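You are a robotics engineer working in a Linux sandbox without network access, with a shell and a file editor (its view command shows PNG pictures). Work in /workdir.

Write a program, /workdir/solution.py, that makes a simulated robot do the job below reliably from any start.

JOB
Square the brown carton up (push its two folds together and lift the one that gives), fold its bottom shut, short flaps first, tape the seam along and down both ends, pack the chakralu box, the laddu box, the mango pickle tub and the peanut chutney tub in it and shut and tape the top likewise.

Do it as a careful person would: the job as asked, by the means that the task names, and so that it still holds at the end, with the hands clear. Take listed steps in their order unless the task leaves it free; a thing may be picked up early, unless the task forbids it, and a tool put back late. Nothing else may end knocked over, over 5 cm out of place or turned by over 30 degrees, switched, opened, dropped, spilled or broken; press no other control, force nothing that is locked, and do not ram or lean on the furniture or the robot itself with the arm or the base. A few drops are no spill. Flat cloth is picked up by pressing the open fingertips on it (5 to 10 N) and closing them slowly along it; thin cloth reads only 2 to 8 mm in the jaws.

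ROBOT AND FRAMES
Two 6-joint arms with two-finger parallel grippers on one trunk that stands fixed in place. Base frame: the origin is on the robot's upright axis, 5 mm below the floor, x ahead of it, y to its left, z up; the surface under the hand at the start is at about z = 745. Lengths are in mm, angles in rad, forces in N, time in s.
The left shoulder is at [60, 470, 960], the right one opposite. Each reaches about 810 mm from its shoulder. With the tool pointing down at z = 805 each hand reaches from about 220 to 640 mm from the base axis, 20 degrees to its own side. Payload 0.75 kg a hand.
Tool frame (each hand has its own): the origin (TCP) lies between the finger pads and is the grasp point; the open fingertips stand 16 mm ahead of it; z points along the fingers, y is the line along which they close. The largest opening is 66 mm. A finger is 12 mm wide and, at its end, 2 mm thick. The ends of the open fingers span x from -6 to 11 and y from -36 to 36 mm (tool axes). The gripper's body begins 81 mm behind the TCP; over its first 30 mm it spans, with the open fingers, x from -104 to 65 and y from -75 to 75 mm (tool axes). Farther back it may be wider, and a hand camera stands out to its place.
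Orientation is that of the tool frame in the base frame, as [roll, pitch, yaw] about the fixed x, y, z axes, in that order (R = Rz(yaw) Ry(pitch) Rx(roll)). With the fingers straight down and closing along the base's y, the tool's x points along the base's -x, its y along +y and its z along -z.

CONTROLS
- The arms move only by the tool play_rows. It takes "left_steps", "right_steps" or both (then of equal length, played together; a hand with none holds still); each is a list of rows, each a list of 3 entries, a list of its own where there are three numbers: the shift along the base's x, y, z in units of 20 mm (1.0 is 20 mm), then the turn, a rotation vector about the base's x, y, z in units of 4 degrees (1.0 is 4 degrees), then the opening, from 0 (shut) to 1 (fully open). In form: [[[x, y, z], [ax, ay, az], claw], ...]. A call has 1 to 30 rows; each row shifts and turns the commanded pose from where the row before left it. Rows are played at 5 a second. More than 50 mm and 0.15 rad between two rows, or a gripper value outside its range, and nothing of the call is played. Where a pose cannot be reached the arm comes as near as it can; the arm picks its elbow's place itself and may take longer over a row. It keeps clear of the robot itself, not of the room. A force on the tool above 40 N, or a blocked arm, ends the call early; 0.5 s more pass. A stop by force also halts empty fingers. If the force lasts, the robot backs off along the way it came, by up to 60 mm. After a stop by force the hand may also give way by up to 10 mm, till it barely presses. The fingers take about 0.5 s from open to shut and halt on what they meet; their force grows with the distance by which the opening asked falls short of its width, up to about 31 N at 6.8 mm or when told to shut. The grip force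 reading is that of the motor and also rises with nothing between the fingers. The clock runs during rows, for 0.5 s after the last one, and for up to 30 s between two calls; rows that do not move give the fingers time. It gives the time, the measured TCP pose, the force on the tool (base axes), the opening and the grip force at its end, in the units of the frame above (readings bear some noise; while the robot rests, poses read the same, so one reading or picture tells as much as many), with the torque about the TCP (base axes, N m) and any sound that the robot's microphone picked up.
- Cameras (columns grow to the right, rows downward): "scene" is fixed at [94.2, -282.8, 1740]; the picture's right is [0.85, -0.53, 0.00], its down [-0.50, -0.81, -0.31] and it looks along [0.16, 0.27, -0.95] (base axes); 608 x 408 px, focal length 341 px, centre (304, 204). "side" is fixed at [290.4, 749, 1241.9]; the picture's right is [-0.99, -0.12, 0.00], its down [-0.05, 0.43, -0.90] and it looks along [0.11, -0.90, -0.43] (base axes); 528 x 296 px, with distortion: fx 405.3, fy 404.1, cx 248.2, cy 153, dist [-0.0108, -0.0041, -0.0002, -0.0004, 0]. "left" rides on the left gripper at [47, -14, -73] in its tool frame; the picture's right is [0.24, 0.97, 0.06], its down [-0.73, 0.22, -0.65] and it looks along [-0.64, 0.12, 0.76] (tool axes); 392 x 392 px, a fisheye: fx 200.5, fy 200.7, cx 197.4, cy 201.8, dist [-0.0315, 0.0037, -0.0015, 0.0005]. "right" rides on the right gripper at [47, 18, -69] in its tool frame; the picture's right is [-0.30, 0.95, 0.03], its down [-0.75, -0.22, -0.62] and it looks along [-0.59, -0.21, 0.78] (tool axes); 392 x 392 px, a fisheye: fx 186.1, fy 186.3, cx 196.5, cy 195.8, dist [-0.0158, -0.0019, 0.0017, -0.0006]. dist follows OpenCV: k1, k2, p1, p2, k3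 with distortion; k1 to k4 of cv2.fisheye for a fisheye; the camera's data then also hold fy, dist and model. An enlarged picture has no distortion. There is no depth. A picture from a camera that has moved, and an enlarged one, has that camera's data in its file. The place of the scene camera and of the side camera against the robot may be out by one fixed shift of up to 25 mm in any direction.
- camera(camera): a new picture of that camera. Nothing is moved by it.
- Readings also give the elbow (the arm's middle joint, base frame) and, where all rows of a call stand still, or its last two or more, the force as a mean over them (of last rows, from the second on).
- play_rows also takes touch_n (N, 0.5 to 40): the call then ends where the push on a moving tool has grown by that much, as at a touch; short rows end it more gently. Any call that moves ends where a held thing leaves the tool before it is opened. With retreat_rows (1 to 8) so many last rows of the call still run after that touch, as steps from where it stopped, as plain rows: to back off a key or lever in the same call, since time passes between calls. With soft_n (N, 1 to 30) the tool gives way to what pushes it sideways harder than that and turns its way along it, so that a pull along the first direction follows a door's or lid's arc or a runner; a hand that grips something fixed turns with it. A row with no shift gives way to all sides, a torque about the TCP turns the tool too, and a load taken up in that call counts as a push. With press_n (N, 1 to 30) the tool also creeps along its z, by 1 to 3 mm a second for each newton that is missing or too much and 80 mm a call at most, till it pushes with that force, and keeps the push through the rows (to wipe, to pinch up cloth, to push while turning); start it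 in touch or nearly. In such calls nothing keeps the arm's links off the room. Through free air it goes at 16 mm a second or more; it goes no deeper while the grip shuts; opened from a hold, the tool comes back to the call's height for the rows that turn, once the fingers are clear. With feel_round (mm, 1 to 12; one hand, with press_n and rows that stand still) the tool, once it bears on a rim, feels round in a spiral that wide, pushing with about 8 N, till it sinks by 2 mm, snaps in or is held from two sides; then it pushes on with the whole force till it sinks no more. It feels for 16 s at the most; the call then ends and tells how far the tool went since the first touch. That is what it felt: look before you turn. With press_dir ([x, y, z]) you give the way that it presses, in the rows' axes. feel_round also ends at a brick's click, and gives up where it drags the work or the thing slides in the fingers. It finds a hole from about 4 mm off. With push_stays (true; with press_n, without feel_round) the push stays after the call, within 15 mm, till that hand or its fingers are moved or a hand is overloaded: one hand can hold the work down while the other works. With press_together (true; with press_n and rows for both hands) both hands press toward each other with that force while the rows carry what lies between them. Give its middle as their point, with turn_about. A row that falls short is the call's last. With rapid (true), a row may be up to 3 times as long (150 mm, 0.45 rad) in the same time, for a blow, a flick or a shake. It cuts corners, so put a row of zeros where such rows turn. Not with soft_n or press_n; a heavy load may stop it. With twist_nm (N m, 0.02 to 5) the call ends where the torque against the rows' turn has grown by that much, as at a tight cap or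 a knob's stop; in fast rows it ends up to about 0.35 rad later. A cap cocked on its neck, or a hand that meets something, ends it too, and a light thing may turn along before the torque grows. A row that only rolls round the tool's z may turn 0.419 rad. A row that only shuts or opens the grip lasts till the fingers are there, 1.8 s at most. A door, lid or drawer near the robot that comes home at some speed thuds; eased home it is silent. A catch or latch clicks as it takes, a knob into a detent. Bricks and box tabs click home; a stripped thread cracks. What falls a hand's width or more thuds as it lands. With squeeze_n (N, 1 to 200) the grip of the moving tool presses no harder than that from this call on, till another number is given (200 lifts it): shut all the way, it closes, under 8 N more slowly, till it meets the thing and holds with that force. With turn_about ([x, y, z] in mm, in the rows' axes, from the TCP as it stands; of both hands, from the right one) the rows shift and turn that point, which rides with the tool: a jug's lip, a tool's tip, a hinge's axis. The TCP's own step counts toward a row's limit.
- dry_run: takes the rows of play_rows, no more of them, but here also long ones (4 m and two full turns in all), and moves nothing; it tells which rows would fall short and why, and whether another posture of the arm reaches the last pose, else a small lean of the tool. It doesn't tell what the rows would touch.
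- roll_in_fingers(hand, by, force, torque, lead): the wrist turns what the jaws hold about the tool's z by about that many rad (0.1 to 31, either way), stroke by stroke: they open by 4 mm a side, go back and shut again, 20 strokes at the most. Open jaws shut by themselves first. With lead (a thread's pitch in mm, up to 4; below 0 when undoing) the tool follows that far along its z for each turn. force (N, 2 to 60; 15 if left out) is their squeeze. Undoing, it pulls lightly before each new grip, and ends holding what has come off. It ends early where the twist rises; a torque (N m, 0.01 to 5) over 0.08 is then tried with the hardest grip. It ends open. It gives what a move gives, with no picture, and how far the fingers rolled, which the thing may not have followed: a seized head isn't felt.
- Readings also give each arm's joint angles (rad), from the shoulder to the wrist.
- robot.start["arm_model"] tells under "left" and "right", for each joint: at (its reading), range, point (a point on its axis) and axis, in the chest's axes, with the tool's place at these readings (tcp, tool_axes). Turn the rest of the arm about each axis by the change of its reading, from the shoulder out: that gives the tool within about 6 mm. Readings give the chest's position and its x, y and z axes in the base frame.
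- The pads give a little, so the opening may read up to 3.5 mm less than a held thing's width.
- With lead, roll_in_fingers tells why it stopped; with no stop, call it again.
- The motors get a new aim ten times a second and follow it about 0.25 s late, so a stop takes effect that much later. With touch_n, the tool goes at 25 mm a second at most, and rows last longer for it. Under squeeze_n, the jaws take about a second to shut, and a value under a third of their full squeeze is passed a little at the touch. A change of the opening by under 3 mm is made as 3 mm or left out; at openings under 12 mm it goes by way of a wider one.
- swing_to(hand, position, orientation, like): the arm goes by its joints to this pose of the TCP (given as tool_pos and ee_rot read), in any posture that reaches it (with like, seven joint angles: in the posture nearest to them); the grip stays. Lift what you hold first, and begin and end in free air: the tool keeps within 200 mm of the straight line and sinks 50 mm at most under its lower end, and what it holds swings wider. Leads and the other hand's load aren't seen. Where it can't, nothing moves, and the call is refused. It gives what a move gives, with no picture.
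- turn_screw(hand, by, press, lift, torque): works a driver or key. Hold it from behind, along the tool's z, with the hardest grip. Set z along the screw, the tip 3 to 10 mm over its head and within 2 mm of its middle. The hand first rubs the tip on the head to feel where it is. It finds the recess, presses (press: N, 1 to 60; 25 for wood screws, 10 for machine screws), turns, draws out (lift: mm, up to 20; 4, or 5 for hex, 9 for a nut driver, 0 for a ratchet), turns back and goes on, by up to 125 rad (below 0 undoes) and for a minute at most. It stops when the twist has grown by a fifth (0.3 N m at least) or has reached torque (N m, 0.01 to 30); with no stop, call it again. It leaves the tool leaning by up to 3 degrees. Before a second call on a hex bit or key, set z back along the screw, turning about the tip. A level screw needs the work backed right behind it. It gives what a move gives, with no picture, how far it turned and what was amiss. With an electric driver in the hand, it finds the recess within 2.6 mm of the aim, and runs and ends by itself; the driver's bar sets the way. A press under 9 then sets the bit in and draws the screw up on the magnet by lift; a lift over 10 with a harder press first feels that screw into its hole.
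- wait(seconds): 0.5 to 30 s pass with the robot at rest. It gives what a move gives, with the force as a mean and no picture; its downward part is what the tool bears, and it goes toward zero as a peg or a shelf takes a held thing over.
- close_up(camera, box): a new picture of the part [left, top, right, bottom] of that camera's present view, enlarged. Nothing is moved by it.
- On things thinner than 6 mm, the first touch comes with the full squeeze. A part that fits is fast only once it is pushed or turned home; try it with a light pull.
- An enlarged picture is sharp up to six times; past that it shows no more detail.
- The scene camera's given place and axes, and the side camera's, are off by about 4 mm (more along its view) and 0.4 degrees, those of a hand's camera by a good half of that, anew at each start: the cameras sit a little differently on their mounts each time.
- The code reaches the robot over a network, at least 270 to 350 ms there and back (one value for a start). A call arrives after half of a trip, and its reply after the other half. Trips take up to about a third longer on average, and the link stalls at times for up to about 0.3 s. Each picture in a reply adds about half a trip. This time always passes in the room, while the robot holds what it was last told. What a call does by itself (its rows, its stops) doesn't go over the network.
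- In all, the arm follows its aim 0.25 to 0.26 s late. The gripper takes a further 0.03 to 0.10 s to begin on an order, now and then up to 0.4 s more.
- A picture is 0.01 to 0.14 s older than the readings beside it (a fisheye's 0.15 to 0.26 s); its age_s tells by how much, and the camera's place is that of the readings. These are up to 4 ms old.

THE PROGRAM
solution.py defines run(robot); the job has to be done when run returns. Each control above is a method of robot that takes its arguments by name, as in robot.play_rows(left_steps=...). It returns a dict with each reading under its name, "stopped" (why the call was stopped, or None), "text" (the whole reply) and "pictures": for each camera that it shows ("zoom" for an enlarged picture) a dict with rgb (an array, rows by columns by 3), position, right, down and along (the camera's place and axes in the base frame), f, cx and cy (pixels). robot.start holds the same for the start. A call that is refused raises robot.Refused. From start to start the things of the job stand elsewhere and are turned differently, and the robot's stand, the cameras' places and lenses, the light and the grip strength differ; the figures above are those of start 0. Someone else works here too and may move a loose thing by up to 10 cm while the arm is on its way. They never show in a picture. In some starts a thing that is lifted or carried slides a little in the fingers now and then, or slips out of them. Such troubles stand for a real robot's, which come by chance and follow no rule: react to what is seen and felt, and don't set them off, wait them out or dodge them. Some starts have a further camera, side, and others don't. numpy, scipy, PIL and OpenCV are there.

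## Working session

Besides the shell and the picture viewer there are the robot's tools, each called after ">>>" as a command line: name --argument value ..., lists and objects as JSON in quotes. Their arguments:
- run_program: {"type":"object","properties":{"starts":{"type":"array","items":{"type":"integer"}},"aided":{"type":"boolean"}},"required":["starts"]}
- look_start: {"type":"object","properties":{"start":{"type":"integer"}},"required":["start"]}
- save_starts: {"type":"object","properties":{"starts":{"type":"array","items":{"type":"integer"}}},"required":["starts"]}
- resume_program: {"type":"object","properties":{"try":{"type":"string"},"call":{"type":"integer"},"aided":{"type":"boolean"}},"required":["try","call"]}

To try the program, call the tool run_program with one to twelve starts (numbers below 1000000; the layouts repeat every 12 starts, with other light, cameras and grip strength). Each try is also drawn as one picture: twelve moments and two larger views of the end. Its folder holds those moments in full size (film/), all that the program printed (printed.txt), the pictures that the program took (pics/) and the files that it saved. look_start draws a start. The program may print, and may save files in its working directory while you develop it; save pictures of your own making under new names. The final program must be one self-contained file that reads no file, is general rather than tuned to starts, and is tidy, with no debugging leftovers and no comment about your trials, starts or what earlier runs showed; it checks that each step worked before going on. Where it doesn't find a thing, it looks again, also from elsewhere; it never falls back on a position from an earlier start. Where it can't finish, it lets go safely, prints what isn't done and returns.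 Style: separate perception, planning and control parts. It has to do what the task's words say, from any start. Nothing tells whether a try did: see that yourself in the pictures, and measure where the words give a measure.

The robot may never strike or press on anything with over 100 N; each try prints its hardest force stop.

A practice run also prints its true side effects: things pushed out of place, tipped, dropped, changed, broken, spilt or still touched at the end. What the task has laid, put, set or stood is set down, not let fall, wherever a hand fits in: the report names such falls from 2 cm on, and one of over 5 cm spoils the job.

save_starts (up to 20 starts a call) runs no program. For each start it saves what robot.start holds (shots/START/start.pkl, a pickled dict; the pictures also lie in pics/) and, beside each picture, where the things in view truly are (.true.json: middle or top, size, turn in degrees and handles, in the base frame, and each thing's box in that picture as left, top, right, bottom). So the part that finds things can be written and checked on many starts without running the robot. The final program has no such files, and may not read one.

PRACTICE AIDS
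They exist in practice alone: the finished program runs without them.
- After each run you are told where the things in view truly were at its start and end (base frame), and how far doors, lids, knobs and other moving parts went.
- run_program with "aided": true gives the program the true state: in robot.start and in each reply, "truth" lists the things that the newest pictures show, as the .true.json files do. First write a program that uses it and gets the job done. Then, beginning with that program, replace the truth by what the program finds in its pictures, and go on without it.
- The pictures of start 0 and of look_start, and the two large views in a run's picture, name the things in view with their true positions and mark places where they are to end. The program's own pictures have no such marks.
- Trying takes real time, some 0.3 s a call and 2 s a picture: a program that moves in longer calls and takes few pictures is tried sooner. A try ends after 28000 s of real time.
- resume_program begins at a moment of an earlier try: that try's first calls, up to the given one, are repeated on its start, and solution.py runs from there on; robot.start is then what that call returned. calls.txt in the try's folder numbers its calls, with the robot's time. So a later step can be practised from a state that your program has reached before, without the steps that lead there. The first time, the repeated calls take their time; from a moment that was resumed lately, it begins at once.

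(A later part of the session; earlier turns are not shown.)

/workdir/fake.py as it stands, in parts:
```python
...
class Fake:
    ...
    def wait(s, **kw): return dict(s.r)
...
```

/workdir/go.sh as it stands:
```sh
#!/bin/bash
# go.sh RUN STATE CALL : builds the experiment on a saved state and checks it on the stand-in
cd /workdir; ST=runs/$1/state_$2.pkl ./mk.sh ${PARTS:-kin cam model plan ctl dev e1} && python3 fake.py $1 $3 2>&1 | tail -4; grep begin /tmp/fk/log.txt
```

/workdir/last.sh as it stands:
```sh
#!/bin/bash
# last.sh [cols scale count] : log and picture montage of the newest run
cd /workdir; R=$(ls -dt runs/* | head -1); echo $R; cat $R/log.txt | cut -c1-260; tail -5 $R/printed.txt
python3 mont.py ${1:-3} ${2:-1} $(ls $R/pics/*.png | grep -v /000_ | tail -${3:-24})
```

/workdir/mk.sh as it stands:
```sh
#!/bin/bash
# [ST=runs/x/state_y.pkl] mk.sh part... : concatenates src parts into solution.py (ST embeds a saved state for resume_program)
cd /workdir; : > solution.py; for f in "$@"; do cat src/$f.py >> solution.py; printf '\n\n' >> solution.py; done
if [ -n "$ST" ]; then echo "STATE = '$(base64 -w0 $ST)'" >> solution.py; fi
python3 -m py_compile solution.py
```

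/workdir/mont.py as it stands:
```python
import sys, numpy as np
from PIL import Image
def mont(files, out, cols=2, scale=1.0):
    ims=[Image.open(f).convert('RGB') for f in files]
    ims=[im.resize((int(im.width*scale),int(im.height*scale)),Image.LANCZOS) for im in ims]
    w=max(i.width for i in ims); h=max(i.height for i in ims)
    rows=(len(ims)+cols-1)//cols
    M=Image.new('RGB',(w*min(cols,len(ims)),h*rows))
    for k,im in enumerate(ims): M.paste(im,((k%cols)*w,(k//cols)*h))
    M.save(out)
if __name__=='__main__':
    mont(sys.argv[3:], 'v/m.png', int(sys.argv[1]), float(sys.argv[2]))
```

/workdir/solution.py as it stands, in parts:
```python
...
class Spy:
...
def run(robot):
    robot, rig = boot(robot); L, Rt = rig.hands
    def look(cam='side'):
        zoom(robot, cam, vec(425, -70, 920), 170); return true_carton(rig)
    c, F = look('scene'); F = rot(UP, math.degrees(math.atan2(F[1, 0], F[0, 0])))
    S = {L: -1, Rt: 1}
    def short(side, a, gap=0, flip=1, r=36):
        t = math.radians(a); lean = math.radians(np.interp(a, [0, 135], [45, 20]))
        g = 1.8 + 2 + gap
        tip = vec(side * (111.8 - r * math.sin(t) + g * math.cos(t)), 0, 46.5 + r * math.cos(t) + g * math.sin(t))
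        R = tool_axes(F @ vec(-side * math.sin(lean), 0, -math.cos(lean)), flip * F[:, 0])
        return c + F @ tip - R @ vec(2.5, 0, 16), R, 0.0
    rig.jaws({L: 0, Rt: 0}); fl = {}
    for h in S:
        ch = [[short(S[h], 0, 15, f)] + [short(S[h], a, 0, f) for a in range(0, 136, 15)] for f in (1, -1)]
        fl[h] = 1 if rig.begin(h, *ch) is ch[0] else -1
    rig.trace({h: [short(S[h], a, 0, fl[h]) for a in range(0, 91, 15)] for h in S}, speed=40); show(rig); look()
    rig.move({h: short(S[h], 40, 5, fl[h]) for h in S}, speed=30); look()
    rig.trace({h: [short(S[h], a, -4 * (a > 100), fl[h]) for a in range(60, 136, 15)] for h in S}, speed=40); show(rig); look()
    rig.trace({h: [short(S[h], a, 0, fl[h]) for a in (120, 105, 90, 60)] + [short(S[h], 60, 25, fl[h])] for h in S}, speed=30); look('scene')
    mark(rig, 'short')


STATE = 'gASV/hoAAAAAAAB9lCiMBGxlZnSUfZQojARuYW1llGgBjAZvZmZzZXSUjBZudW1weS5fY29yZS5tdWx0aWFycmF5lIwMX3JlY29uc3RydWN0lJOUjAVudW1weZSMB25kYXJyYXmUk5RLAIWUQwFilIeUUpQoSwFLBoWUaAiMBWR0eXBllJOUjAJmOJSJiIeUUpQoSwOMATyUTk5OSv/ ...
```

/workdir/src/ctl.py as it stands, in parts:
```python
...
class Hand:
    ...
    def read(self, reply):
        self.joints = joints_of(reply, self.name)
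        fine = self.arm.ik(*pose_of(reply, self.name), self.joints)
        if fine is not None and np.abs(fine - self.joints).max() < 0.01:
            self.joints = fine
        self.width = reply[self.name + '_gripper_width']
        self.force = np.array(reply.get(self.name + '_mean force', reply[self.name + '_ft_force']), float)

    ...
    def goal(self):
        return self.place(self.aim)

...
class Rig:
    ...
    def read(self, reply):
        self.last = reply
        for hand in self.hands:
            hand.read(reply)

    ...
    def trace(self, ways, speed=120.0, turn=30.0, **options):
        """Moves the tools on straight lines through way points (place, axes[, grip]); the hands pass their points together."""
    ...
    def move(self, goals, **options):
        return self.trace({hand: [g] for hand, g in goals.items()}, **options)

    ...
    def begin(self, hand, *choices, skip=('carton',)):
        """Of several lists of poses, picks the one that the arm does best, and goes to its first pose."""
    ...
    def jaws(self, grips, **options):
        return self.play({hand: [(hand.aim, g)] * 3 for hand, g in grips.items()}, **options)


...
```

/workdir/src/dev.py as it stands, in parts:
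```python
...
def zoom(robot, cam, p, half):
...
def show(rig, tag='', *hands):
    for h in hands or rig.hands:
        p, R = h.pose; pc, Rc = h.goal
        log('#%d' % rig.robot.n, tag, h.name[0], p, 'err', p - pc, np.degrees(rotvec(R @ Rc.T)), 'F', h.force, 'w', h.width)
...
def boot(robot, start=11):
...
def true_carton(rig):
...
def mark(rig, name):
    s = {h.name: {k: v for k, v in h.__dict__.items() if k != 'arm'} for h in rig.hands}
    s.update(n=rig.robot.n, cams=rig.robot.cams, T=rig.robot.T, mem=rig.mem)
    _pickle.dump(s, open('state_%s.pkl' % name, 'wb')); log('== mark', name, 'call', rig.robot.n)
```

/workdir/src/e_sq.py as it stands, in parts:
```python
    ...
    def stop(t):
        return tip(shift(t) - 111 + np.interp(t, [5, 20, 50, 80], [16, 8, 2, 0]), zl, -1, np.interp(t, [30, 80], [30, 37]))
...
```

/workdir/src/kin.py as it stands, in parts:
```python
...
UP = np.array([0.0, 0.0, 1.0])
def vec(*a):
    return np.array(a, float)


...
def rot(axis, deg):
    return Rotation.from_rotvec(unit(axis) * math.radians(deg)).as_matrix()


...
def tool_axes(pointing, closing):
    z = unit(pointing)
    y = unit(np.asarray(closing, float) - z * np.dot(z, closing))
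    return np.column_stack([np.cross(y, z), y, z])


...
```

>>> resume_program --try "023_start11" --call 37 --aided true

```text
start 11: the program ran to its end; ended at 119 s after 14 calls; force stops 0; side effects: none; picture: runs/024_start11/film.png
truly, at the start (base frame, mm): brown carton middle [446.0, 51.0, 744.0], turned -79.0 degrees; chakralu box middle [569.0, 262.0, 762.0], turned -157.0 degrees; brown carton inside top [402.0, 43.0, 820.0], turned -79.0 degrees; laddu box middle [435.0, 315.0, 760.0], turned -155.0 degrees; mango pickle tub middle [531.0, -264.0, 761.0], turned -56.0 degrees; peanut chutney tub middle [350.0, -313.0, 761.0], turned -83.0 degrees; brown carton back bottom flap middle [386.0, -113.0, 753.0], turned to 0.0 degrees (shut 90.0, open 0.0); brown carton back wall middle [474.0, -96.0, 753.0], turned to 178.0 degrees (shut 90.0, open 0.0); brown carton left bottom flap middle [356.0, 70.0, 750.0], turned to 0.0 degrees (shut 90.0, open 0.0); brown carton front bottom flap middle [359.0, 35.0, 744.0], turned to 0.0 degrees (shut 90.0, open 0.0); brown carton left wall middle [440.0, 85.0, 750.0], turned to 2.0 degrees (shut 90.0, open 0.0); brown carton back top flap middle [561.0, -80.0, 753.0], turned to 0.0 degrees (shut 90.0, open 0.0); brown carton left top flap middle [523.0, 101.0, 750.0], turned to 0.0 degrees (shut 90.0, open 0.0); brown carton front top flap middle [533.0, 67.0, 744.0], turned to 0.0 degrees (shut 90.0, open 0.0); red tape gun middle [482.0, -432.0, 771.0], turned -3.0 degrees
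truly, at the end (base frame, mm): brown carton middle [356.0, -107.0, 868.0], turned -66.0 degrees; chakralu box middle [569.0, 262.0, 762.0], turned -157.0 degrees; brown carton inside top [426.0, -76.0, 913.0], turned -66.0 degrees; laddu box middle [435.0, 315.0, 760.0], turned -155.0 degrees; mango pickle tub middle [534.0, -264.0, 761.0], turned -56.0 degrees; peanut chutney tub middle [350.0, -313.0, 761.0], turned -83.0 degrees; brown carton right bottom flap middle [458.0, -146.0, 929.0], turned to 68.3 degrees (shut 90.0, open 0.0); brown carton left bottom flap middle [395.0, -7.0, 930.0], turned to 67.1 degrees (shut 90.0, open 0.0); brown carton right wall middle [472.0, -179.0, 868.0], turned to 89.1 degrees (shut 90.0, open 0.0); brown carton left wall middle [382.0, 26.0, 868.0], turned to 89.1 degrees (shut 90.0, open 0.0); brown carton front bottom flap middle [356.0, -107.0, 957.0], turned to 0.0 degrees (shut 90.0, open 0.0); brown carton back bottom flap middle [498.0, -46.0, 957.0], turned to 0.0 degrees (shut 90.0, open 0.0); brown carton back wall middle [497.0, -46.0, 868.0], turned to 90.9 degrees (shut 90.0, open 0.0); brown carton right top flap middle [472.0, -179.0, 783.0], turned to -0.0 degrees (shut 90.0, open 0.0); brown carton left top flap middle [382.0, 26.0, 783.0], turned to 0.0 degrees (shut 90.0, open 0.0); brown carton front top flap middle [357.0, -106.0, 779.0], turned to 0.8 degrees (shut 90.0, open 0.0)
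truly, parts that move: brown carton back bottom flap turns from 90 (shut) to 0 (open) degrees: 0 at the start, 0 to 0 on the way, 0 at the end; brown carton back wall turns from 90 (shut) to 0 (open) degrees: 178 at the start, 90.8 to 178 on the way, 90.9 at the end; brown carton left bottom flap turns from 90 (shut) to 0 (open) degrees: 0 at the start, 0 to 126.4 on the way, 67.1 at the end; brown carton front bottom flap turns from 90 (shut) to 0 (open) degrees: 0 at the start, 0 to 0 on the way, 0 at the end; brown carton left wall turns from 90 (shut) to 0 (open) degrees: 2 at the start, 2 to 89.2 on the way, 89.1 at the end; brown carton back top flap turns from 90 (shut) to 0 (open) degrees: 0 at the start, 0 to 0 on the way, 0 at the end; brown carton left top flap turns from 90 (shut) to 0 (open) degrees: 0 at the start, 0 to 0 on the way, 0 at the end; brown carton front top flap turns from 90 (shut) to 0 (open) degrees: 0 at the start, 0 to 1.6 on the way, 0.8 at the end
```

```bash
cd /workdir && ./last.sh 4 0.7 4
```

```text
runs/024_start11
    carton [425.5 -73.5 868. ] az -66.5 up [0.0, -0.0, 1.0] skew 88.2 [[0, 0, 0, 0], [0, 0, 0, 0]] n 11 res 0.5
begin left gap 15 [ 47.4  11.2 106.5  36.2  23.   42.2]
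begin right gap 15 [  16.1   31.5   73.6 -135.2  -84.4  -15.9]
#44  l [396.9   4.7 941.2] err [2.4 0.7 8.8] [-0.3 -0.7  0.7] F [-8.6 13.1  2.8] w 0.0
#44  r [ 463.4 -156.4  942.4] err [ 6.9 -5.4  9.9] [ 0.5 -1.5 -1. ] F [ 4.9 -3.4  9.2] w 0.0
    carton [428.2 -76.9 868. ] az -66.0 up [-0.0, 0.0, 1.0] skew 88.8 [[0, 76, 0, 71], [1, 0, 0, 0]] n 11 res 0.6
    carton [425.9 -76.4 868.1] az -66.2 up [0.0, 0.0, 1.0] skew 89.0 [[0, 38, 0, 36], [2, 0, 0, 0]] n 11 res 0.6
#48  l [392.7   8.6 912.4] err [ 1.5 -3.3  8.5] [-0.4 -0.7  0.7] F [-7.2  8.5  1.1] w 0.0
#48  r [ 459.7 -155.4  911.6] err [-0.2  3.4  7.6] [ 0.9 -0.9  0.1] F [3.  3.2 7.4] w 0.0
    carton [425.8 -76.2 868. ] az -66.2 up [0.0, 0.0, 1.0] skew 89.2 [[0, 128, 0, 126], [2, 0, 0, 0]] n 11 res 0.8
    carton [426.9 -76.5 868.1] az -66.1 up [-0.0, 0.0, 1.0] skew 89.1 [[0, 68, 0, 67], [1, 0, 0, 0]] n 11 res 0.6
== mark short call 51
```

View /workdir/v/m.png

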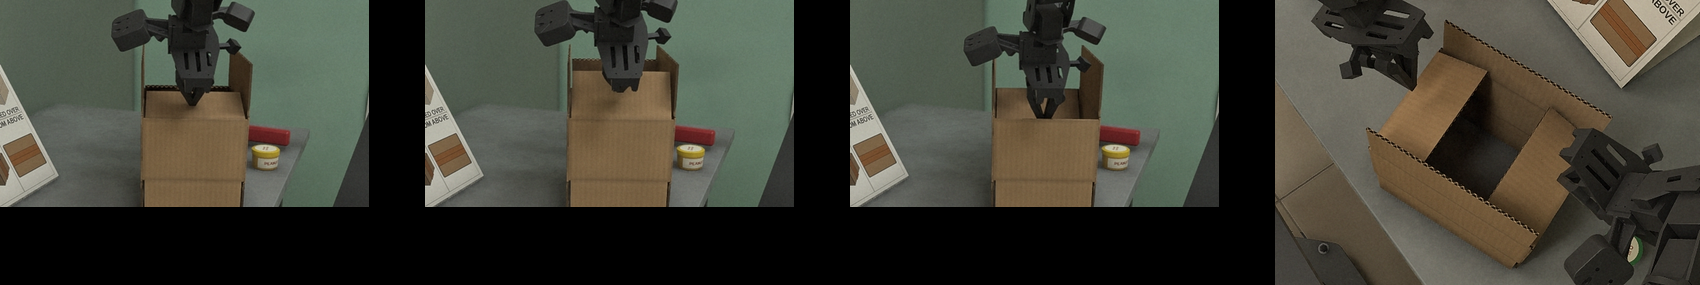

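```bash
cd /workdir && cp src/e1.py src/e_short.py && cat > src/e1.py <<'EOF'
def run(robot):
    robot, rig = boot(robot); L, Rt = rig.hands
    def look(cam='side'):
        zoom(robot, cam, vec(425, -70, 920), 170); return true_carton(rig)
    c, F = look('scene'); F = rot(UP, math.degrees(math.atan2(F[1, 0], F[0, 0])))
    def long(h, a, gap=0, flip=1, r=62):
        t = math.radians(a); g = 1.8 + 3 + gap; s = 1 if h is L else -1
        tip = vec(-80 if h is L else -65, s * (76.8 - r * math.sin(t) + g * math.cos(t)), 50.5 + r * math.cos(t) + g * math.sin(t))
        if h is L: R = tool_axes(F @ vec(0.8, np.interp(a, [0, 60], [-0.25, 0]), -0.6), F[:, 1])
        else: R = tool_axes(F @ vec(-0.4, 0.65, -0.65), flip * F[:, 0])
        if R[2, 0] > 0: R = R @ rot(UP, 180)
        return c + F @ tip - R @ vec(2.5, 0, 16), R, 0.0
    for h in (L, Rt):
        rig.begin(h, [long(h, 0, 15)] + [long(h, a) for a in range(0, 91, 15)])
    rig.trace({h: [long(h, a) for a in range(0, 31, 10)] for h in rig.hands}, speed=40); show(rig); look('scene')
    rig.trace({h: [long(h, a) for a in range(40, 61, 10)] for h in rig.hands}, speed=40); show(rig); look('scene')
    rig.trace({h: [long(h, a) for a in range(70, 91, 10)] + [long(h, 90, -10)] for h in rig.hands}, speed=40); show(rig); look('scene')
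    mark(rig, 'long')
    p, R, g = long(L, 90, -10)
    rig.trace({L: [(p, R @ rot(UP, -8), 0), (p, R @ rot(UP, -8), 0.3), (p, R @ rot(UP, -8), 0.6), (p, R @ rot(UP, -8), 1)]})
    rig.move({L: (p - UP * 8, R, 1)})
    rig.move({Rt: long(Rt, 90, 60)}); show(rig); look('scene')
    mark(rig, 'held')
EOF
./go.sh 024_start11 short 51
```

```text
fake ok
begin left gap 11 [ 32.6  28.5  78.3  57.1  48.7 -70.8]
begin right gap 15 [ 60.   -0.5 117.3 -14.1  14.1  38.3]
```

>>> resume_program --try "024_start11" --call 51 --aided true

```text
start 11: the program ran to its end; ended at 149 s after 14 calls; force stops 0; side effects: none; picture: runs/025_start11/film.png
truly, at the start (base frame, mm): brown carton middle [446.0, 51.0, 744.0], turned -79.0 degrees; chakralu box middle [569.0, 262.0, 762.0], turned -157.0 degrees; brown carton inside top [402.0, 43.0, 820.0], turned -79.0 degrees; laddu box middle [435.0, 315.0, 760.0], turned -155.0 degrees; mango pickle tub middle [531.0, -264.0, 761.0], turned -56.0 degrees; peanut chutney tub middle [350.0, -313.0, 761.0], turned -83.0 degrees; brown carton back bottom flap middle [386.0, -113.0, 753.0], turned to 0.0 degrees (shut 90.0, open 0.0); brown carton back wall middle [474.0, -96.0, 753.0], turned to 178.0 degrees (shut 90.0, open 0.0); brown carton left bottom flap middle [356.0, 70.0, 750.0], turned to 0.0 degrees (shut 90.0, open 0.0); brown carton front bottom flap middle [359.0, 35.0, 744.0], turned to 0.0 degrees (shut 90.0, open 0.0); brown carton left wall middle [440.0, 85.0, 750.0], turned to 2.0 degrees (shut 90.0, open 0.0); brown carton back top flap middle [561.0, -80.0, 753.0], turned to 0.0 degrees (shut 90.0, open 0.0); brown carton left top flap middle [523.0, 101.0, 750.0], turned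 to 0.0 degrees (shut 90.0, open 0.0); brown carton front top flap middle [533.0, 67.0, 744.0], turned to 0.0 degrees (shut 90.0, open 0.0); red tape gun middle [482.0, -432.0, 771.0], turned -3.0 degrees
truly, at the end (base frame, mm): brown carton middle [523.0, -190.0, 868.0], turned 6.0 degrees; chakralu box middle [569.0, 262.0, 762.0], turned -157.0 degrees; brown carton inside top [514.0, -113.0, 913.0], turned 6.0 degrees; laddu box middle [435.0, 315.0, 760.0], turned -155.0 degrees; mango pickle tub middle [534.0, -264.0, 761.0], turned -56.0 degrees; peanut chutney tub middle [350.0, -313.0, 761.0], turned -83.0 degrees; brown carton back bottom flap middle [508.0, -37.0, 957.0], turned to 0.7 degrees (shut 90.0, open 0.0); brown carton back wall middle [508.0, -37.0, 868.0], turned to 91.0 degrees (shut 90.0, open 0.0); brown carton left bottom flap middle [439.0, -122.0, 930.0], turned to 66.7 degrees (shut 90.0, open 0.0); brown carton left wall middle [404.0, -125.0, 868.0], turned to 89.0 degrees (shut 90.0, open 0.0); brown carton back top flap middle [508.0, -36.0, 779.0], turned to -0.4 degrees (shut 90.0, open 0.0); brown carton left top flap middle [404.0, -125.0, 783.0], turned to -0.0 degrees (shut 90.0, open 0.0); brown carton front bottom flap middle [523.0, -189.0, 957.0], turned to 0.6 degrees (shut 90.0, open 0.0); brown carton right bottom flap middle [591.0, -104.0, 929.0], turned to 67.9 degrees (shut 90.0, open 0.0); brown carton right wall middle [627.0, -101.0, 868.0], turned to 89.0 degrees (shut 90.0, open 0.0); brown carton front top flap middle [522.0, -189.0, 779.0], turned to 0.7 degrees (shut 90.0, open 0.0)
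truly, parts that move: brown carton back bottom flap turns from 90 (shut) to 0 (open) degrees: 0 at the start, 0 to 7.2 on the way, 0.7 at the end; brown carton back wall turns from 90 (shut) to 0 (open) degrees: 178 at the start, 90 to 178 on the way, 91 at the end; brown carton left bottom flap turns from 90 (shut) to 0 (open) degrees: 0 at the start, 0 to 126.4 on the way, 66.7 at the end; brown carton front bottom flap turns from 90 (shut) to 0 (open) degrees: 0 at the start, 0 to 7.3 on the way, 0.6 at the end; brown carton left wall turns from 90 (shut) to 0 (open) degrees: 2 at the start, 2 to 90 on the way, 89 at the end; brown carton back top flap turns from 90 (shut) to 0 (open) degrees: 0 at the start, -1.8 to 5 on the way, -0.4 at the end; brown carton left top flap turns from 90 (shut) to 0 (open) degrees: 0 at the start, 0 to 0 on the way, -0 at the end; brown carton front top flap turns from 90 (shut) to 0 (open) degrees: 0 at the start, -1 to 1.6 on the way, 0.7 at the end
```

```bash
cd /workdir && ./last.sh 4 0.65 4; grep -n -A25 'def run' runs/009_start11/solution.py
```

```text
runs/025_start11
    carton [426.9 -76.5 868.1] az -66.1 up [-0.0, 0.0, 1.0] skew 89.1 [[0, 68, 0, 67], [1, 0, 0, 0]] n 11 res 0.6
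begin left gap 11 [ 32.5  28.6  78.2  57.   48.8 -70.8]
begin right gap 15 [ 60.   -0.5 117.3 -14.3  14.1  38.6]
#56  l [467.2  52.2 995.7] err [29.8 24.2  9.5] [ 0.1 -1.6  3.6] F [24.6  3.1  1.2] w 0.0
#56  r [339.5 -46.5 985.7] err [-10.1   0.1  -1.1] [-0.8  0.4  0.7] F [-19.3 -19.4   2.5] w 0.0
    carton [468.1 -66.5 868.1] az -49.9 up [0.0, 0.0, 1.0] skew 89.9 [[7, 68, 7, 67], [-1, 0, 2, 0]] n 11 res 0.7
#58 play_rows stops so far: 1 | stopped in row 6 (left hand): the arm was blocked (hand on something outside); the commanded pose is now the measured one
#58  l [484.   76.2 994.3] err [0. 0. 0.] [0. 0. 0.] F [ 3.6 -1.3  1.1] w 0.0
#58  r [362.9 -40.1 965.1] err [0. 0. 0.] [0. 0. 0.] F [ 6.3  5.2 -1.6] w 0.0
    carton [500.5 -47.3 870.2] az -40.8 up [0.0, -0.03, 1.0] skew 89.8 [[3, 68, 4, 67], [0, 0, 4, 0]] n 11 res 0.8
#60 play_rows stops so far: 2 | stopped in row 16 (left hand): the arm was blocked (hand on something outside); the commanded pose is now the measured one
#60  l [478.5  69.4 991.8] err [0. 0. 0.] [0. 0. 0.] F [ 0.7 -0.3 -0.6] w 0.0
#60  r [368.1 -36.6 967.2] err [0. 0. 0.] [0. 0. 0.] F [1.9 2.  1.8] w 0.0
    carton [507.4 -48.4 868.1] az -36.5 up [-0.0, -0.0, 1.0] skew 90.0 [[6, 68, 6, 67], [-1, 0, 5, 0]] n 11 res 0.7
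== mark long call 61
#62 play_rows stops so far: 2
#63 play_rows stops so far: 2
#64 play_rows stops so far: 2
#64  l [403.7  10.2 932.1] err [ 0.3 -2.8 15.1] [-1.6 -0.3  0.4] F [ 1.6 -0.5  2.8] w 65.9
#64  r [ 382.9  -32.5 1010.3] err [ 1.2 -0.1 14.8] [ 1.  -1.  -0.3] F [ 1.9 -0.3 -7. ] w 0.0
    carton [ 515.3 -113.   868. ] az 6.3 up [-0.0, 0.0, 1.0] skew 89.0 [[1, 68, 1, 67], [1, 0, 0, 0]] n 11 res 0.6
== mark held call 65
457:def run(robot):
458-    robot, rig = boot(robot); L, Rt = rig.hands
459-    t = robot.T['red tape gun']; g = np.array(t['centre']); G = rot(UP, t['yaw'])
460-    gl = vec(-66, -17.5, -6); grasp = g + G @ gl
461-    R = G @ DOWN
462-    rig.move({Rt: (grasp + vec(0, 0, 70), R, 0.7), L: (vec(300, 420, 1080), DOWN)}); show(rig, 'above')
463-    rig.settle(Rt); show(rig, 'settled', Rt)
464-    rig.move({Rt: (grasp, R, 0.7)}, speed=60); show(rig, 'down', Rt)
465-    rig.jaws({Rt: 0}); show(rig, 'shut', Rt)
466-    robot.camera(camera='right')
467-    nl = vec(141.5, -61, -29); nose = g + G @ nl
468-    Rt.load = DOWN.T @ (vec(20, 0, -3) - gl), 2.0
469-    way = []
470-    for a in range(5, 76, 5):
471-        Gk = G @ rot((0, 1, 0), 20 * math.sin(math.radians(a))) @ rot((1, 0, 0), a)
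472-        way.append((nose + Gk @ (gl - nl), Gk @ DOWN))
473-    for k in range(3):
474-        rig.trace({Rt: way[5 * k:5 * k + 5]}, speed=60, turn=20); show(rig, 'roll', Rt); tshow(robot, 'red tape gun')
475-    Gk = G @ rot((0, 1, 0), 20) @ rot((1, 0, 0), 90)
476-    Rt.load = Rt.load[0], 3.5
477-    rig.move({Rt: (nose + Gk @ (gl - nl) + 60 * UP, Gk @ DOWN)}, speed=60, turn=20); show(rig, 'lifted', Rt); tshow(robot, 'red tape gun')
478-    log(np.degrees(Rt.joints + Rt.offset - Rt.aim), np.degrees(Rt.aim))
479-    robot.camera(camera='right'); robot.camera(camera='side')
480-    mark(rig, 'up')
481-
482-
```

View /workdir/v/m.png

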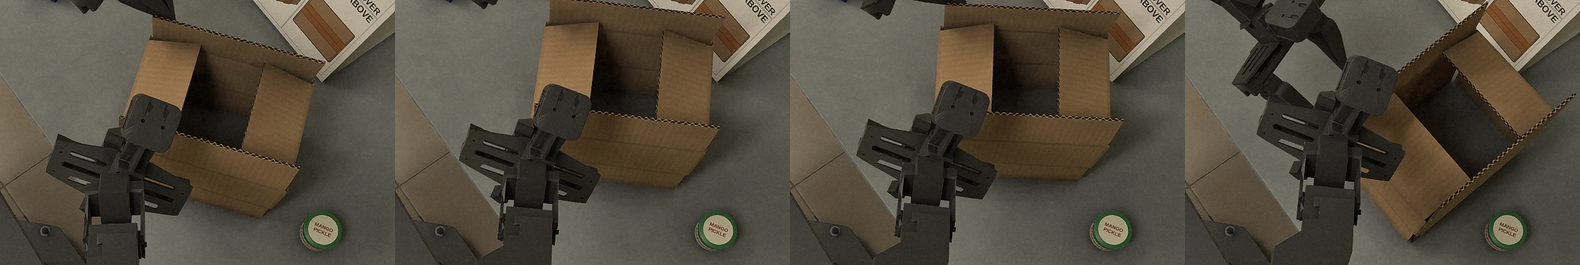

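```bash
cd /workdir && python3 - <<'EOF'
s=open('src/e_short.py').read()
a=s.index("    rig.jaws({L: 0")
s=s[:a]+'''    fl = {h: 1 if h.goal[1][:, 1] @ F[:, 0] > 0 else -1 for h in S}
    def cycle(top, gap, hold):
        rig.trace({h: [short(S[h], a, gap * (a > 100), fl[h]) for a in range(60, top + 1, 15)] for h in S}, speed=40); show(rig); look()
        if hold: rig.wait(hold); look()
        rig.trace({h: [short(S[h], a, 0, fl[h]) for a in (120, 105, 90, 60)] + [short(S[h], 60, 15, fl[h])] for h in S}, speed=30); look('scene')
    cycle(135, -4, 20)
    cycle(150, -8, 0)
    cycle(150, -8, 20)
    mark(rig, 'short')
'''
open('src/e1.py','w').write(s)
EOF
./go.sh 024_start11 short 51
```

```text
fake ok
```

>>> resume_program --try "024_start11" --call 51 --aided true

```text
start 11: the program ran to its end; ended at 189 s after 17 calls; force stops 0; side effects: none; picture: runs/026_start11/film.png
truly, at the start (base frame, mm): brown carton middle [446.0, 51.0, 744.0], turned -79.0 degrees; chakralu box middle [569.0, 262.0, 762.0], turned -157.0 degrees; brown carton inside top [402.0, 43.0, 820.0], turned -79.0 degrees; laddu box middle [435.0, 315.0, 760.0], turned -155.0 degrees; mango pickle tub middle [531.0, -264.0, 761.0], turned -56.0 degrees; peanut chutney tub middle [350.0, -313.0, 761.0], turned -83.0 degrees; brown carton back bottom flap middle [386.0, -113.0, 753.0], turned to 0.0 degrees (shut 90.0, open 0.0); brown carton back wall middle [474.0, -96.0, 753.0], turned to 178.0 degrees (shut 90.0, open 0.0); brown carton left bottom flap middle [356.0, 70.0, 750.0], turned to 0.0 degrees (shut 90.0, open 0.0); brown carton front bottom flap middle [359.0, 35.0, 744.0], turned to 0.0 degrees (shut 90.0, open 0.0); brown carton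 left wall middle [440.0, 85.0, 750.0], turned to 2.0 degrees (shut 90.0, open 0.0); brown carton back top flap middle [561.0, -80.0, 753.0], turned to 0.0 degrees (shut 90.0, open 0.0); brown carton left top flap middle [523.0, 101.0, 750.0], turned to 0.0 degrees (shut 90.0, open 0.0); brown carton front top flap middle [533.0, 67.0, 744.0], turned to 0.0 degrees (shut 90.0, open 0.0); red tape gun middle [482.0, -432.0, 771.0], turned -3.0 degrees
truly, at the end (base frame, mm): brown carton middle [358.0, -106.0, 868.0], turned -66.0 degrees; chakralu box middle [569.0, 262.0, 762.0], turned -157.0 degrees; brown carton inside top [428.0, -75.0, 913.0], turned -66.0 degrees; laddu box middle [435.0, 315.0, 760.0], turned -155.0 degrees; mango pickle tub middle [534.0, -264.0, 761.0], turned -56.0 degrees; peanut chutney tub middle [350.0, -313.0, 761.0], turned -83.0 degrees; brown carton right bottom flap middle [460.0, -144.0, 920.0], turned to 82.1 degrees (shut 90.0, open 0.0); brown carton left bottom flap middle [397.0, -9.0, 921.0], turned to 81.3 degrees (shut 90.0, open 0.0); brown carton right wall middle [474.0, -178.0, 868.0], turned to 88.5 degrees (shut 90.0, open 0.0); brown carton left wall middle [383.0, 26.0, 868.0], turned to 88.5 degrees (shut 90.0, open 0.0); brown carton front bottom flap middle [358.0, -106.0, 957.0], turned to 0.0 degrees (shut 90.0, open 0.0); brown carton back bottom flap middle [499.0, -47.0, 957.0], turned to 0.0 degrees (shut 90.0, open 0.0); brown carton back wall middle [499.0, -47.0, 868.0], turned to 91.5 degrees (shut 90.0, open 0.0); brown carton right top flap middle [474.0, -179.0, 783.0], turned to -0.0 degrees (shut 90.0, open 0.0); brown carton left top flap middle [383.0, 26.0, 783.0], turned to 0.0 degrees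 (shut 90.0, open 0.0); brown carton front top flap middle [358.0, -106.0, 779.0], turned to 0.2 degrees (shut 90.0, open 0.0)
truly, parts that move: brown carton back bottom flap turns from 90 (shut) to 0 (open) degrees: 0 at the start, 0 to 0 on the way, 0 at the end; brown carton back wall turns from 90 (shut) to 0 (open) degrees: 178 at the start, 90.9 to 178 on the way, 91.5 at the end; brown carton left bottom flap turns from 90 (shut) to 0 (open) degrees: 0 at the start, 0 to 135.3 on the way, 81.3 at the end; brown carton front bottom flap turns from 90 (shut) to 0 (open) degrees: 0 at the start, 0 to 0 on the way, 0 at the end; brown carton left wall turns from 90 (shut) to 0 (open) degrees: 2 at the start, 2 to 89.1 on the way, 88.5 at the end; brown carton back top flap turns from 90 (shut) to 0 (open) degrees: 0 at the start, 0 to 0 on the way, 0 at the end; brown carton left top flap turns from 90 (shut) to 0 (open) degrees: 0 at the start, 0 to 0 on the way, 0 at the end; brown carton front top flap turns from 90 (shut) to 0 (open) degrees: 0 at the start, 0 to 1 on the way, 0.2 at the end
```

```bash
cd /workdir && ./last.sh 4 0.65 4
```

```text
runs/026_start11
    carton [426.9 -76.5 868.1] az -66.1 up [-0.0, 0.0, 1.0] skew 89.1 [[0, 68, 0, 67], [1, 0, 0, 0]] n 11 res 0.6
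#53  l [393.3   5.4 912.2] err [ 1.4 -3.2  8.1] [-0.4 -0.8  0.7] F [-5.4  7.8  1.8] w 0.0
#53  r [ 462.  -157.5  913. ] err [0.2 4.1 8.9] [ 0.8 -0.8  0.2] F [0.9 2.5 8. ] w 0.0
    carton [426.5 -76.6 868. ] az -66.1 up [-0.0, 0.0, 1.0] skew 89.1 [[0, 129, 0, 124], [1, 0, 0, 0]] n 11 res 0.7
    carton [426.5 -76.6 868.1] az -66.1 up [-0.0, 0.0, 1.0] skew 89.1 [[0, 129, 0, 124], [1, 0, 0, 0]] n 11 res 0.6
    carton [427.  -77.2 868.1] az -66.2 up [0.0, 0.0, 1.0] skew 89.0 [[0, 78, 0, 74], [1, 0, 0, 0]] n 11 res 0.7
#59  l [389.8  12.5 911.3] err [ 2.3 -6.2 15. ] [-1.4 -1.4  0.4] F [ 12.7 -19.3   3.7] w 0.0
#59  r [ 463.2 -160.6  908.9] err [-3.1 11.  12.6] [ 1.3 -0.6  0.3] F [ 5.6 10.5 14.9] w 0.0
    carton [427.5 -76.6 868.1] az -65.9 up [-0.0, 0.0, 1.0] skew 88.7 [[0, 136, 0, 135], [1, 0, 0, 0]] n 11 res 0.8
    carton [427.9 -77.  868. ] az -65.8 up [-0.0, -0.0, 1.0] skew 88.7 [[0, 80, 0, 78], [1, 0, 0, 0]] n 11 res 0.6
#63  l [389.4  12.6 911.5] err [ 2.  -6.1 15.2] [-1.5 -1.5  0.3] F [ 13.6 -20.4   2.3] w 0.0
#63  r [ 463.3 -160.2  908.7] err [-2.9 11.4 12.4] [ 1.5 -0.7  0.4] F [ 5.1 10.  17.1] w 0.0
    carton [428.5 -76.1 868.1] az -65.8 up [0.0, 0.0, 1.0] skew 88.6 [[0, 136, 0, 135], [0, 0, 0, 0]] n 11 res 0.7
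    carton [428.6 -76.1 868.1] az -65.7 up [0.0, 0.0, 1.0] skew 88.6 [[0, 136, 0, 135], [0, 0, 0, 0]] n 11 res 0.6
    carton [428.5 -76.4 868.1] az -65.9 up [-0.0, 0.0, 1.0] skew 88.5 [[0, 82, 0, 81], [0, 0, 0, 0]] n 11 res 0.7
== mark short call 68
```

```bash
cd /workdir
python3 - <<'EOF'
s=open('runs/025_start11/solution.py').read()
s=s[s.index('def run('):s.index('STATE = \'')]
s=s.replace("show(rig); look('scene')\n    rig.trace({h: [long(h, a) for a in range(40","show(rig); look('scene')\n    if 0 < robot.T['front bottom flap']['now'] < 15: return\n    rig.trace({h: [long(h, a) for a in range(40")
open('src/e1.py','w').write(s)
EOF
./go.sh 026_start11 short 68
```

```text
fake ok
begin left gap 11 [ 32.5  28.7  78.   57.   48.7 -70.6]
begin right gap 15 [ 59.7  -0.4 117.2 -12.5  14.   36.4]
```

>>> resume_program --try "026_start11" --call 68 --aided true

```text
start 11: the program ran to its end; ended at 218 s after 15 calls; force stops 0; side effects: parcel left bottom is still touched; parcel front bottom is still touched; parcel back bottom is still touched; picture: runs/027_start11/film.png
truly, at the start (base frame, mm): brown carton middle [446.0, 51.0, 744.0], turned -79.0 degrees; chakralu box middle [569.0, 262.0, 762.0], turned -157.0 degrees; brown carton inside top [402.0, 43.0, 820.0], turned -79.0 degrees; laddu box middle [435.0, 315.0, 760.0], turned -155.0 degrees; mango pickle tub middle [531.0, -264.0, 761.0], turned -56.0 degrees; peanut chutney tub middle [350.0, -313.0, 761.0], turned -83.0 degrees; brown carton back bottom flap middle [386.0, -113.0, 753.0], turned to 0.0 degrees (shut 90.0, open 0.0); brown carton back wall middle [474.0, -96.0, 753.0], turned to 178.0 degrees (shut 90.0, open 0.0); brown carton left bottom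 flap middle [356.0, 70.0, 750.0], turned to 0.0 degrees (shut 90.0, open 0.0); brown carton front bottom flap middle [359.0, 35.0, 744.0], turned to 0.0 degrees (shut 90.0, open 0.0); brown carton left wall middle [440.0, 85.0, 750.0], turned to 2.0 degrees (shut 90.0, open 0.0); brown carton back top flap middle [561.0, -80.0, 753.0], turned to 0.0 degrees (shut 90.0, open 0.0); brown carton left top flap middle [523.0, 101.0, 750.0], turned to 0.0 degrees (shut 90.0, open 0.0); brown carton front top flap middle [533.0, 67.0, 744.0], turned to 0.0 degrees (shut 90.0, open 0.0); red tape gun middle [482.0, -432.0, 771.0], turned -3.0 degrees
truly, at the end (base frame, mm): brown carton middle [455.0, -70.0, 868.0], turned -36.0 degrees; chakralu box middle [569.0, 262.0, 762.0], turned -157.0 degrees; brown carton inside top [499.0, -9.0, 914.0], turned -36.0 degrees; laddu box middle [435.0, 315.0, 760.0], turned -155.0 degrees; mango pickle tub middle [534.0, -264.0, 761.0], turned -56.0 degrees; peanut chutney tub middle [350.0, -313.0, 761.0], turned -83.0 degrees; brown carton left bottom flap middle [440.0, 34.0, 907.0], turned to 104.3 degrees (shut 90.0, open 0.0); brown carton left wall middle [411.0, 57.0, 869.0], turned to 88.6 degrees (shut 90.0, open 0.0); brown carton front bottom flap middle [456.0, -68.0, 957.0], turned to 5.4 degrees (shut 90.0, open 0.0); brown carton back bottom flap middle [543.0, 46.0, 959.0], turned to 9.5 degrees (shut 90.0, open 0.0); brown carton left top flap middle [412.0, 58.0, 784.0], turned to -0.0 degrees (shut 90.0, open 0.0); brown carton back wall middle [548.0, 52.0, 870.0], turned to 91.4 degrees (shut 90.0, open 0.0); brown carton right bottom flap middle [561.0, -53.0, 922.0], turned to 81.6 degrees (shut 90.0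, open 0.0); brown carton front top flap middle [457.0, -67.0, 780.0], turned to 3.6 degrees (shut 90.0, open 0.0); brown carton back top flap middle [548.0, 52.0, 782.0], turned to 1.4 degrees (shut 90.0, open 0.0); brown carton right wall middle [592.0, -75.0, 870.0], turned to 88.6 degrees (shut 90.0, open 0.0)
truly, parts that move: brown carton back bottom flap turns from 90 (shut) to 0 (open) degrees: 0 at the start, 0 to 26.5 on the way, 9.5 at the end; brown carton back wall turns from 90 (shut) to 0 (open) degrees: 178 at the start, 90.1 to 178 on the way, 91.4 at the end; brown carton left bottom flap turns from 90 (shut) to 0 (open) degrees: 0 at the start, 0 to 135.3 on the way, 104.3 at the end; brown carton front bottom flap turns from 90 (shut) to 0 (open) degrees: 0 at the start, -2 to 26.7 on the way, 5.4 at the end; brown carton left wall turns from 90 (shut) to 0 (open) degrees: 2 at the start, 2 to 89.9 on the way, 88.6 at the end; brown carton back top flap turns from 90 (shut) to 0 (open) degrees: 0 at the start, 0 to 13.1 on the way, 1.4 at the end; brown carton left top flap turns from 90 (shut) to 0 (open) degrees: 0 at the start, 0 to 0 on the way, -0 at the end; brown carton front top flap turns from 90 (shut) to 0 (open) degrees: 0 at the start, -3.1 to 3.6 on the way, 3.6 at the end
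```

```bash
cd /workdir && ./last.sh 4 0.65 4
```

```text
runs/027_start11
    carton [428.5 -76.4 868.1] az -65.9 up [-0.0, 0.0, 1.0] skew 88.5 [[0, 82, 0, 81], [0, 0, 0, 0]] n 11 res 0.7
begin left gap 11 [ 32.5  28.7  78.   57.   48.7 -70.6]
begin right gap 15 [ 59.7  -0.4 117.2 -12.5  14.   36.4]
#74  l [450.7  37.2 992.8] err [12.   9.2  6.6] [-0.3 -0.9  1.6] F [17.4 -4.9  0.2] w 0.0
#74  r [347.1 -45.7 992.5] err [-4.   1.1  5.7] [ 0.2 -0.4  0.4] F [-11.6 -10.9   2.8] w 0.0
    carton [450.5 -74.6 868.1] az -55.7 up [0.0, 0.0, 1.0] skew 89.9 [[21, 82, 18, 82], [0, 0, 1, 0]] n 11 res 0.9
#76  l [457.3  48.7 989.3] err [42.8 31.4 24. ] [-1.5 -2.8  5.3] F [27.7  6.4  6.7] w 0.0
#76  r [364.5 -31.7 983. ] err [-9.   5.1 17.1] [ 1.2 -1.   1.3] F [-20.6 -16.9  11.2] w 0.0
    carton [474.5 -61.4 869.5] az -49.9 up [0.02, -0.01, 1.0] skew 89.9 [[27, 83, 26, 83], [-2, 0, 12, 0]] n 11 res 0.7
#78  l [405.2  10.6 931.2] err [ 0.4 -2.4  6.3] [-0.5 -0.1 -0.1] F [ 2.2 -1.8  4.9] w 0.0
#78  r [383.5 -32.9 930.1] err [ 0.3 -0.5  4.6] [ 0.1 -0.4  0.2] F [ 0.2 -0.3  7.2] w 0.0
    carton [499.9 -46.3 868. ] az -58.1 up [0.0, -0.0, 1.0] skew 89.9 [[16, 82, 19, 94], [-1, 0, 2, 0]] n 11 res 0.8
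== mark long call 79
#82  l [411.4  13.6 927.6] err [ 6.6  0.7 10.6] [-1.1  0.1  1.3] F [4.  1.8 5.8] w 65.5
#82  r [384.1 -33.7 997.7] err [ 0.9 -1.3  2.3] [ 0.2 -0.   0. ] F [-0.2  0.2 -6.4] w 0.0
    carton [501.3  -9.  869.5] az -36.1 up [0.0, 0.01, 1.0] skew 88.6 [[5, 82, 10, 104], [4, 0, 1, 0]] n 11 res 0.7
== mark held call 83
```

View /workdir/v/m.png

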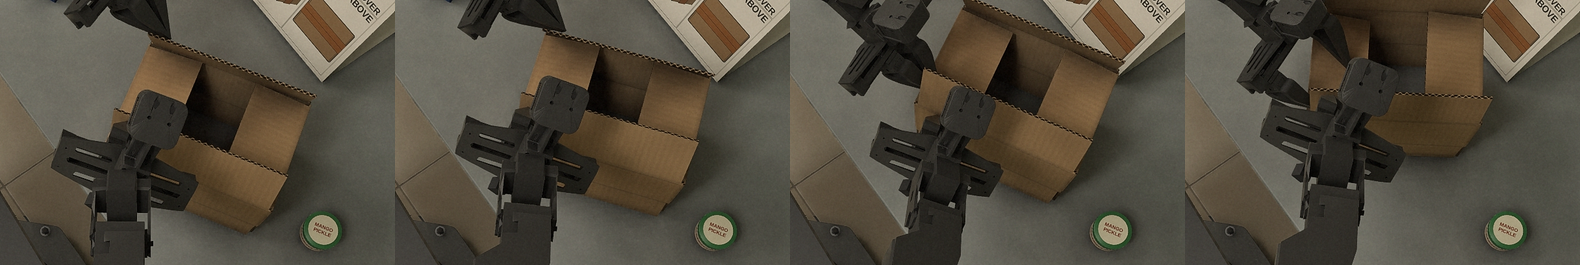

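```bash
cd /workdir && python3 - <<'EOF'
s=open('src/e1.py').read()
a=s.index("    for h in (L, Rt):"); b=s.index("    mark(rig, 'long')")
s=s[:a]+'''    def wedge(z, grip):
        R = tool_axes(F @ vec(0, 0.1, -1), F[:, 0])
        if R[:, 0] @ F[:, 1] < 0: R = R @ rot(UP, 180)
        return c + F @ vec(0, -27, z) - R @ vec(2.5, 0, 16), R, grip
    rig.begin(L, [long(L, 0, 15)] + [long(L, a) for a in range(0, 91, 15)])
    rig.jaws({Rt: 0.55})
    rig.begin(Rt, [wedge(90, 0.55), wedge(30, 0.55)])
    rig.move({Rt: wedge(45, 0.55)}, speed=50); rig.jaws({Rt: 0.8}); rig.jaws({Rt: 1.0}); show(rig, 'spread', Rt); look()
    rig.move({Rt: wedge(30, 1.0)}, speed=30); show(rig, 'flat', Rt); look('scene')
    rig.trace({L: [long(L, a) for a in range(0, 61, 10)]}, speed=40); show(rig); look('scene')
    if 0 < robot.T['back bottom flap']['now'] < 35: return
    rig.trace({L: [long(L, a) for a in range(70, 91, 10)] + [long(L, 90, -15)]}, speed=40); show(rig); look('scene')
    rig.jaws({Rt: 0.4}); rig.move({Rt: wedge(140, 0)})
    look('scene')
    rig.begin(Rt, [long(Rt, 0, 15)] + [long(Rt, a) for a in range(0, 91, 15)])
    rig.trace({Rt: [long(Rt, a) for a in range(0, 91, 10)] + [long(Rt, 90, -12)]}, speed=40); show(rig); look('scene')
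'''+s[b:].replace("long(L, 90, -10)","long(L, 90, -15)")
open('src/e1.py','w').write(s)
EOF
./go.sh 026_start11 short 68
```

```text
fake ok
begin left gap 11 [ 32.5  28.7  78.   57.   48.7 -70.6]
begin right gap 20 [  49.2   28.6   65.    -2.5   81.2 -154.6]
begin right gap 15 [ 59.7  -0.4 117.2 -12.5  14.   36.4]
```

>>> resume_program --try "026_start11" --call 68 --aided true

```text
start 11: the program ran to its end; ended at 256 s after 27 calls; force stops 0; side effects: parcel front bottom is still touched; parcel back bottom is still touched; picture: runs/028_start11/film.png
truly, at the start (base frame, mm): brown carton middle [446.0, 51.0, 744.0], turned -79.0 degrees; chakralu box middle [569.0, 262.0, 762.0], turned -157.0 degrees; brown carton inside top [402.0, 43.0, 820.0], turned -79.0 degrees; laddu box middle [435.0, 315.0, 760.0], turned -155.0 degrees; mango pickle tub middle [531.0, -264.0, 761.0], turned -56.0 degrees; peanut chutney tub middle [350.0, -313.0, 761.0], turned -83.0 degrees; brown carton back bottom flap middle [386.0, -113.0, 753.0], turned to 0.0 degrees (shut 90.0, open 0.0); brown carton back wall middle [474.0, -96.0, 753.0], turned to 178.0 degrees (shut 90.0, open 0.0); brown carton left bottom flap middle [356.0, 70.0, 750.0], turned to 0.0 degrees (shut 90.0, open 0.0); brown carton front bottom flap middle [359.0, 35.0, 744.0], turned to 0.0 degrees (shut 90.0, open 0.0); brown carton left wall middle [440.0, 85.0, 750.0], turned to 2.0 degrees (shut 90.0, open 0.0); brown carton back top flap middle [561.0, -80.0, 753.0], turned to 0.0 degrees (shut 90.0, open 0.0); brown carton left top flap middle [523.0, 101.0, 750.0], turned to 0.0 degrees (shut 90.0, open 0.0); brown carton front top flap middle [533.0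, 67.0, 744.0], turned to 0.0 degrees (shut 90.0, open 0.0); red tape gun middle [482.0, -432.0, 771.0], turned -3.0 degrees
truly, at the end (base frame, mm): brown carton middle [423.0, -48.0, 869.0], turned -51.0 degrees; chakralu box middle [569.0, 262.0, 762.0], turned -157.0 degrees; brown carton inside top [482.0, 1.0, 913.0], turned -51.0 degrees; laddu box middle [435.0, 315.0, 760.0], turned -155.0 degrees; mango pickle tub middle [534.0, -264.0, 761.0], turned -56.0 degrees; peanut chutney tub middle [350.0, -313.0, 761.0], turned -83.0 degrees; brown carton left bottom flap middle [437.0, 55.0, 913.0], turned to 92.6 degrees (shut 90.0, open 0.0); brown carton front bottom flap middle [417.0, -52.0, 957.0], turned to -10.4 degrees (shut 90.0, open 0.0); brown carton left wall middle [414.0, 85.0, 868.0], turned to 87.4 degrees (shut 90.0, open 0.0); brown carton back bottom flap middle [530.0, 31.0, 952.0], turned to 32.8 degrees (shut 90.0, open 0.0); brown carton right bottom flap middle [532.0, -58.0, 917.0], turned to 88.7 degrees (shut 90.0, open 0.0); brown carton back wall middle [546.0, 43.0, 869.0], turned to 92.6 degrees (shut 90.0, open 0.0); brown carton left top flap middle [415.0, 84.0, 783.0], turned to 0.0 degrees (shut 90.0, open 0.0); brown carton front top flap middle [422.0, -49.0, 780.0], turned to -0.6 degrees (shut 90.0, open 0.0); brown carton right wall middle [555.0, -89.0, 870.0], turned to 87.4 degrees (shut 90.0, open 0.0); brown carton back top flap middle [544.0, 41.0, 780.0], turned to 5.0 degrees (shut 90.0, open 0.0)
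truly, parts that move: brown carton back bottom flap turns from 90 (shut) to 0 (open) degrees: 0 at the start, 0 to 90.6 on the way, 32.8 at the end; brown carton back wall turns from 90 (shut) to 0 (open) degrees: 178 at the start, 91.1 to 178 on the way, 92.6 at the end; brown carton left bottom flap turns from 90 (shut) to 0 (open) degrees: 0 at the start, 0 to 99.6 on the way, 92.6 at the end; brown carton front bottom flap turns from 90 (shut) to 0 (open) degrees: 0 at the start, -13.6 to 0.4 on the way, -10.4 at the end; brown carton left wall turns from 90 (shut) to 0 (open) degrees: 2 at the start, 2 to 88.9 on the way, 87.4 at the end; brown carton back top flap turns from 90 (shut) to 0 (open) degrees: 0 at the start, -6.8 to 5 on the way, 5 at the end; brown carton left top flap turns from 90 (shut) to 0 (open) degrees: 0 at the start, 0 to 0 on the way, 0 at the end; brown carton front top flap turns from 90 (shut) to 0 (open) degrees: 0 at the start, -1 to 1.7 on the way, -0.6 at the end
```

```bash
cd /workdir && ./last.sh 4 0.65 7
```

```text
runs/028_start11
    carton [428.5 -76.4 868.1] az -65.9 up [-0.0, 0.0, 1.0] skew 88.5 [[0, 82, 0, 81], [0, 0, 0, 0]] n 11 res 0.7
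begin left gap 11 [ 32.5  28.7  78.   57.   48.7 -70.6]
begin right gap 20 [  49.2   28.6   65.    -2.5   81.2 -154.6]
#77 spread r [400.7 -89.8 933.1] err [ 0.5 -0.7  4.4] [ 0.2 -0.1 -0.2] F [2.2 2.4 5.5] w 59.2
    carton [428.7 -77.  868.1] az -65.6 up [0.0, 0.0, 1.0] skew 88.6 [[0, 82, 0, 80], [0, 0, 1, 0]] n 11 res 0.7
#79 flat r [401.2 -89.6 921.6] err [ 1.1 -0.5  7.9] [ 0.7 -0.5 -0.2] F [1.2 0.1 6.9] w 56.6
    carton [429.  -77.  868.1] az -65.7 up [0.0, -0.0, 1.0] skew 88.6 [[0, 93, 0, 92], [0, 0, 1, 0]] n 11 res 0.6
#81  l [422.7  22.1 978.9] err [ 8.2  4.7 13.6] [-0.8 -1.1  0.8] F [12.8 -4.5  2.3] w 0.0
#81  r [399.3 -90.9 915. ] err [-0.9 -1.8  1.2] [-0.1  0.1  0.4] F [-6.  -8.4  1.2] w 57.0
    carton [427.  -77.3 868.1] az -64.6 up [0.0, 0.0, 1.0] skew 88.8 [[0, 95, 43, 94], [2, 0, 1, 0]] n 11 res 0.8
#83  l [406.1   9.  935.6] err [ 1.4 -4.  15.6] [-1.6 -0.7  0.1] F [ 4.1 -1.5  9.5] w 0.0
#83  r [399.2 -90.8 915. ] err [-1.  -1.7  1.2] [-0.1  0.1  0.2] F [-5.9 -7.   1.8] w 57.0
    carton [426.9 -77.3 868.1] az -64.6 up [0.0, 0.0, 1.0] skew 88.8 [[0, 95, 91, 94], [2, 0, 1, 0]] n 11 res 0.8
    carton [426.9 -77.3 868.1] az -64.7 up [-0.0, 0.0, 1.0] skew 88.9 [[0, 90, 90, 90], [2, 0, 1, 0]] n 11 res 0.6
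begin right gap 12 [ 59.7  -0.4 117.2 -12.5  14.   36.4]
#90  l [403.5  10.8 923.1] err [-1.2 -2.1  3.2] [-0.7  0.2  0.1] F [2.6 0.  2.3] w 0.0
#90  r [384.  -32.7 929.6] err [ 0.7 -0.3  6.1] [ 0.4 -0.5  0.1] F [-0.1 -1.5  7.3] w 0.0
    carton [481.8 -19.9 868.1] az -61.1 up [0.0, -0.0, 1.0] skew 88.6 [[0, 88, 53, 100], [-1, 0, 1, 0]] n 11 res 0.8
== mark long call 91
#94  l [422.2  21.1 932.2] err [17.4  8.1 20.3] [-1.  -2.8  1.3] F [ 4.3  8.6 13.7] w 61.4
#94  r [379.  -35.3 988.1] err [-4.3 -2.8 -7.3] [-1.   1.   0.3] F [ -8.4  -7.6 -10.1] w 0.0
    carton [484.5  -2.2 868.9] az -51.0 up [0.01, -0.0, 1.0] skew 87.4 [[-10, 89, 33, 93], [-1, 0, 5, 0]] n 11 res 0.8
== mark held call 95
```

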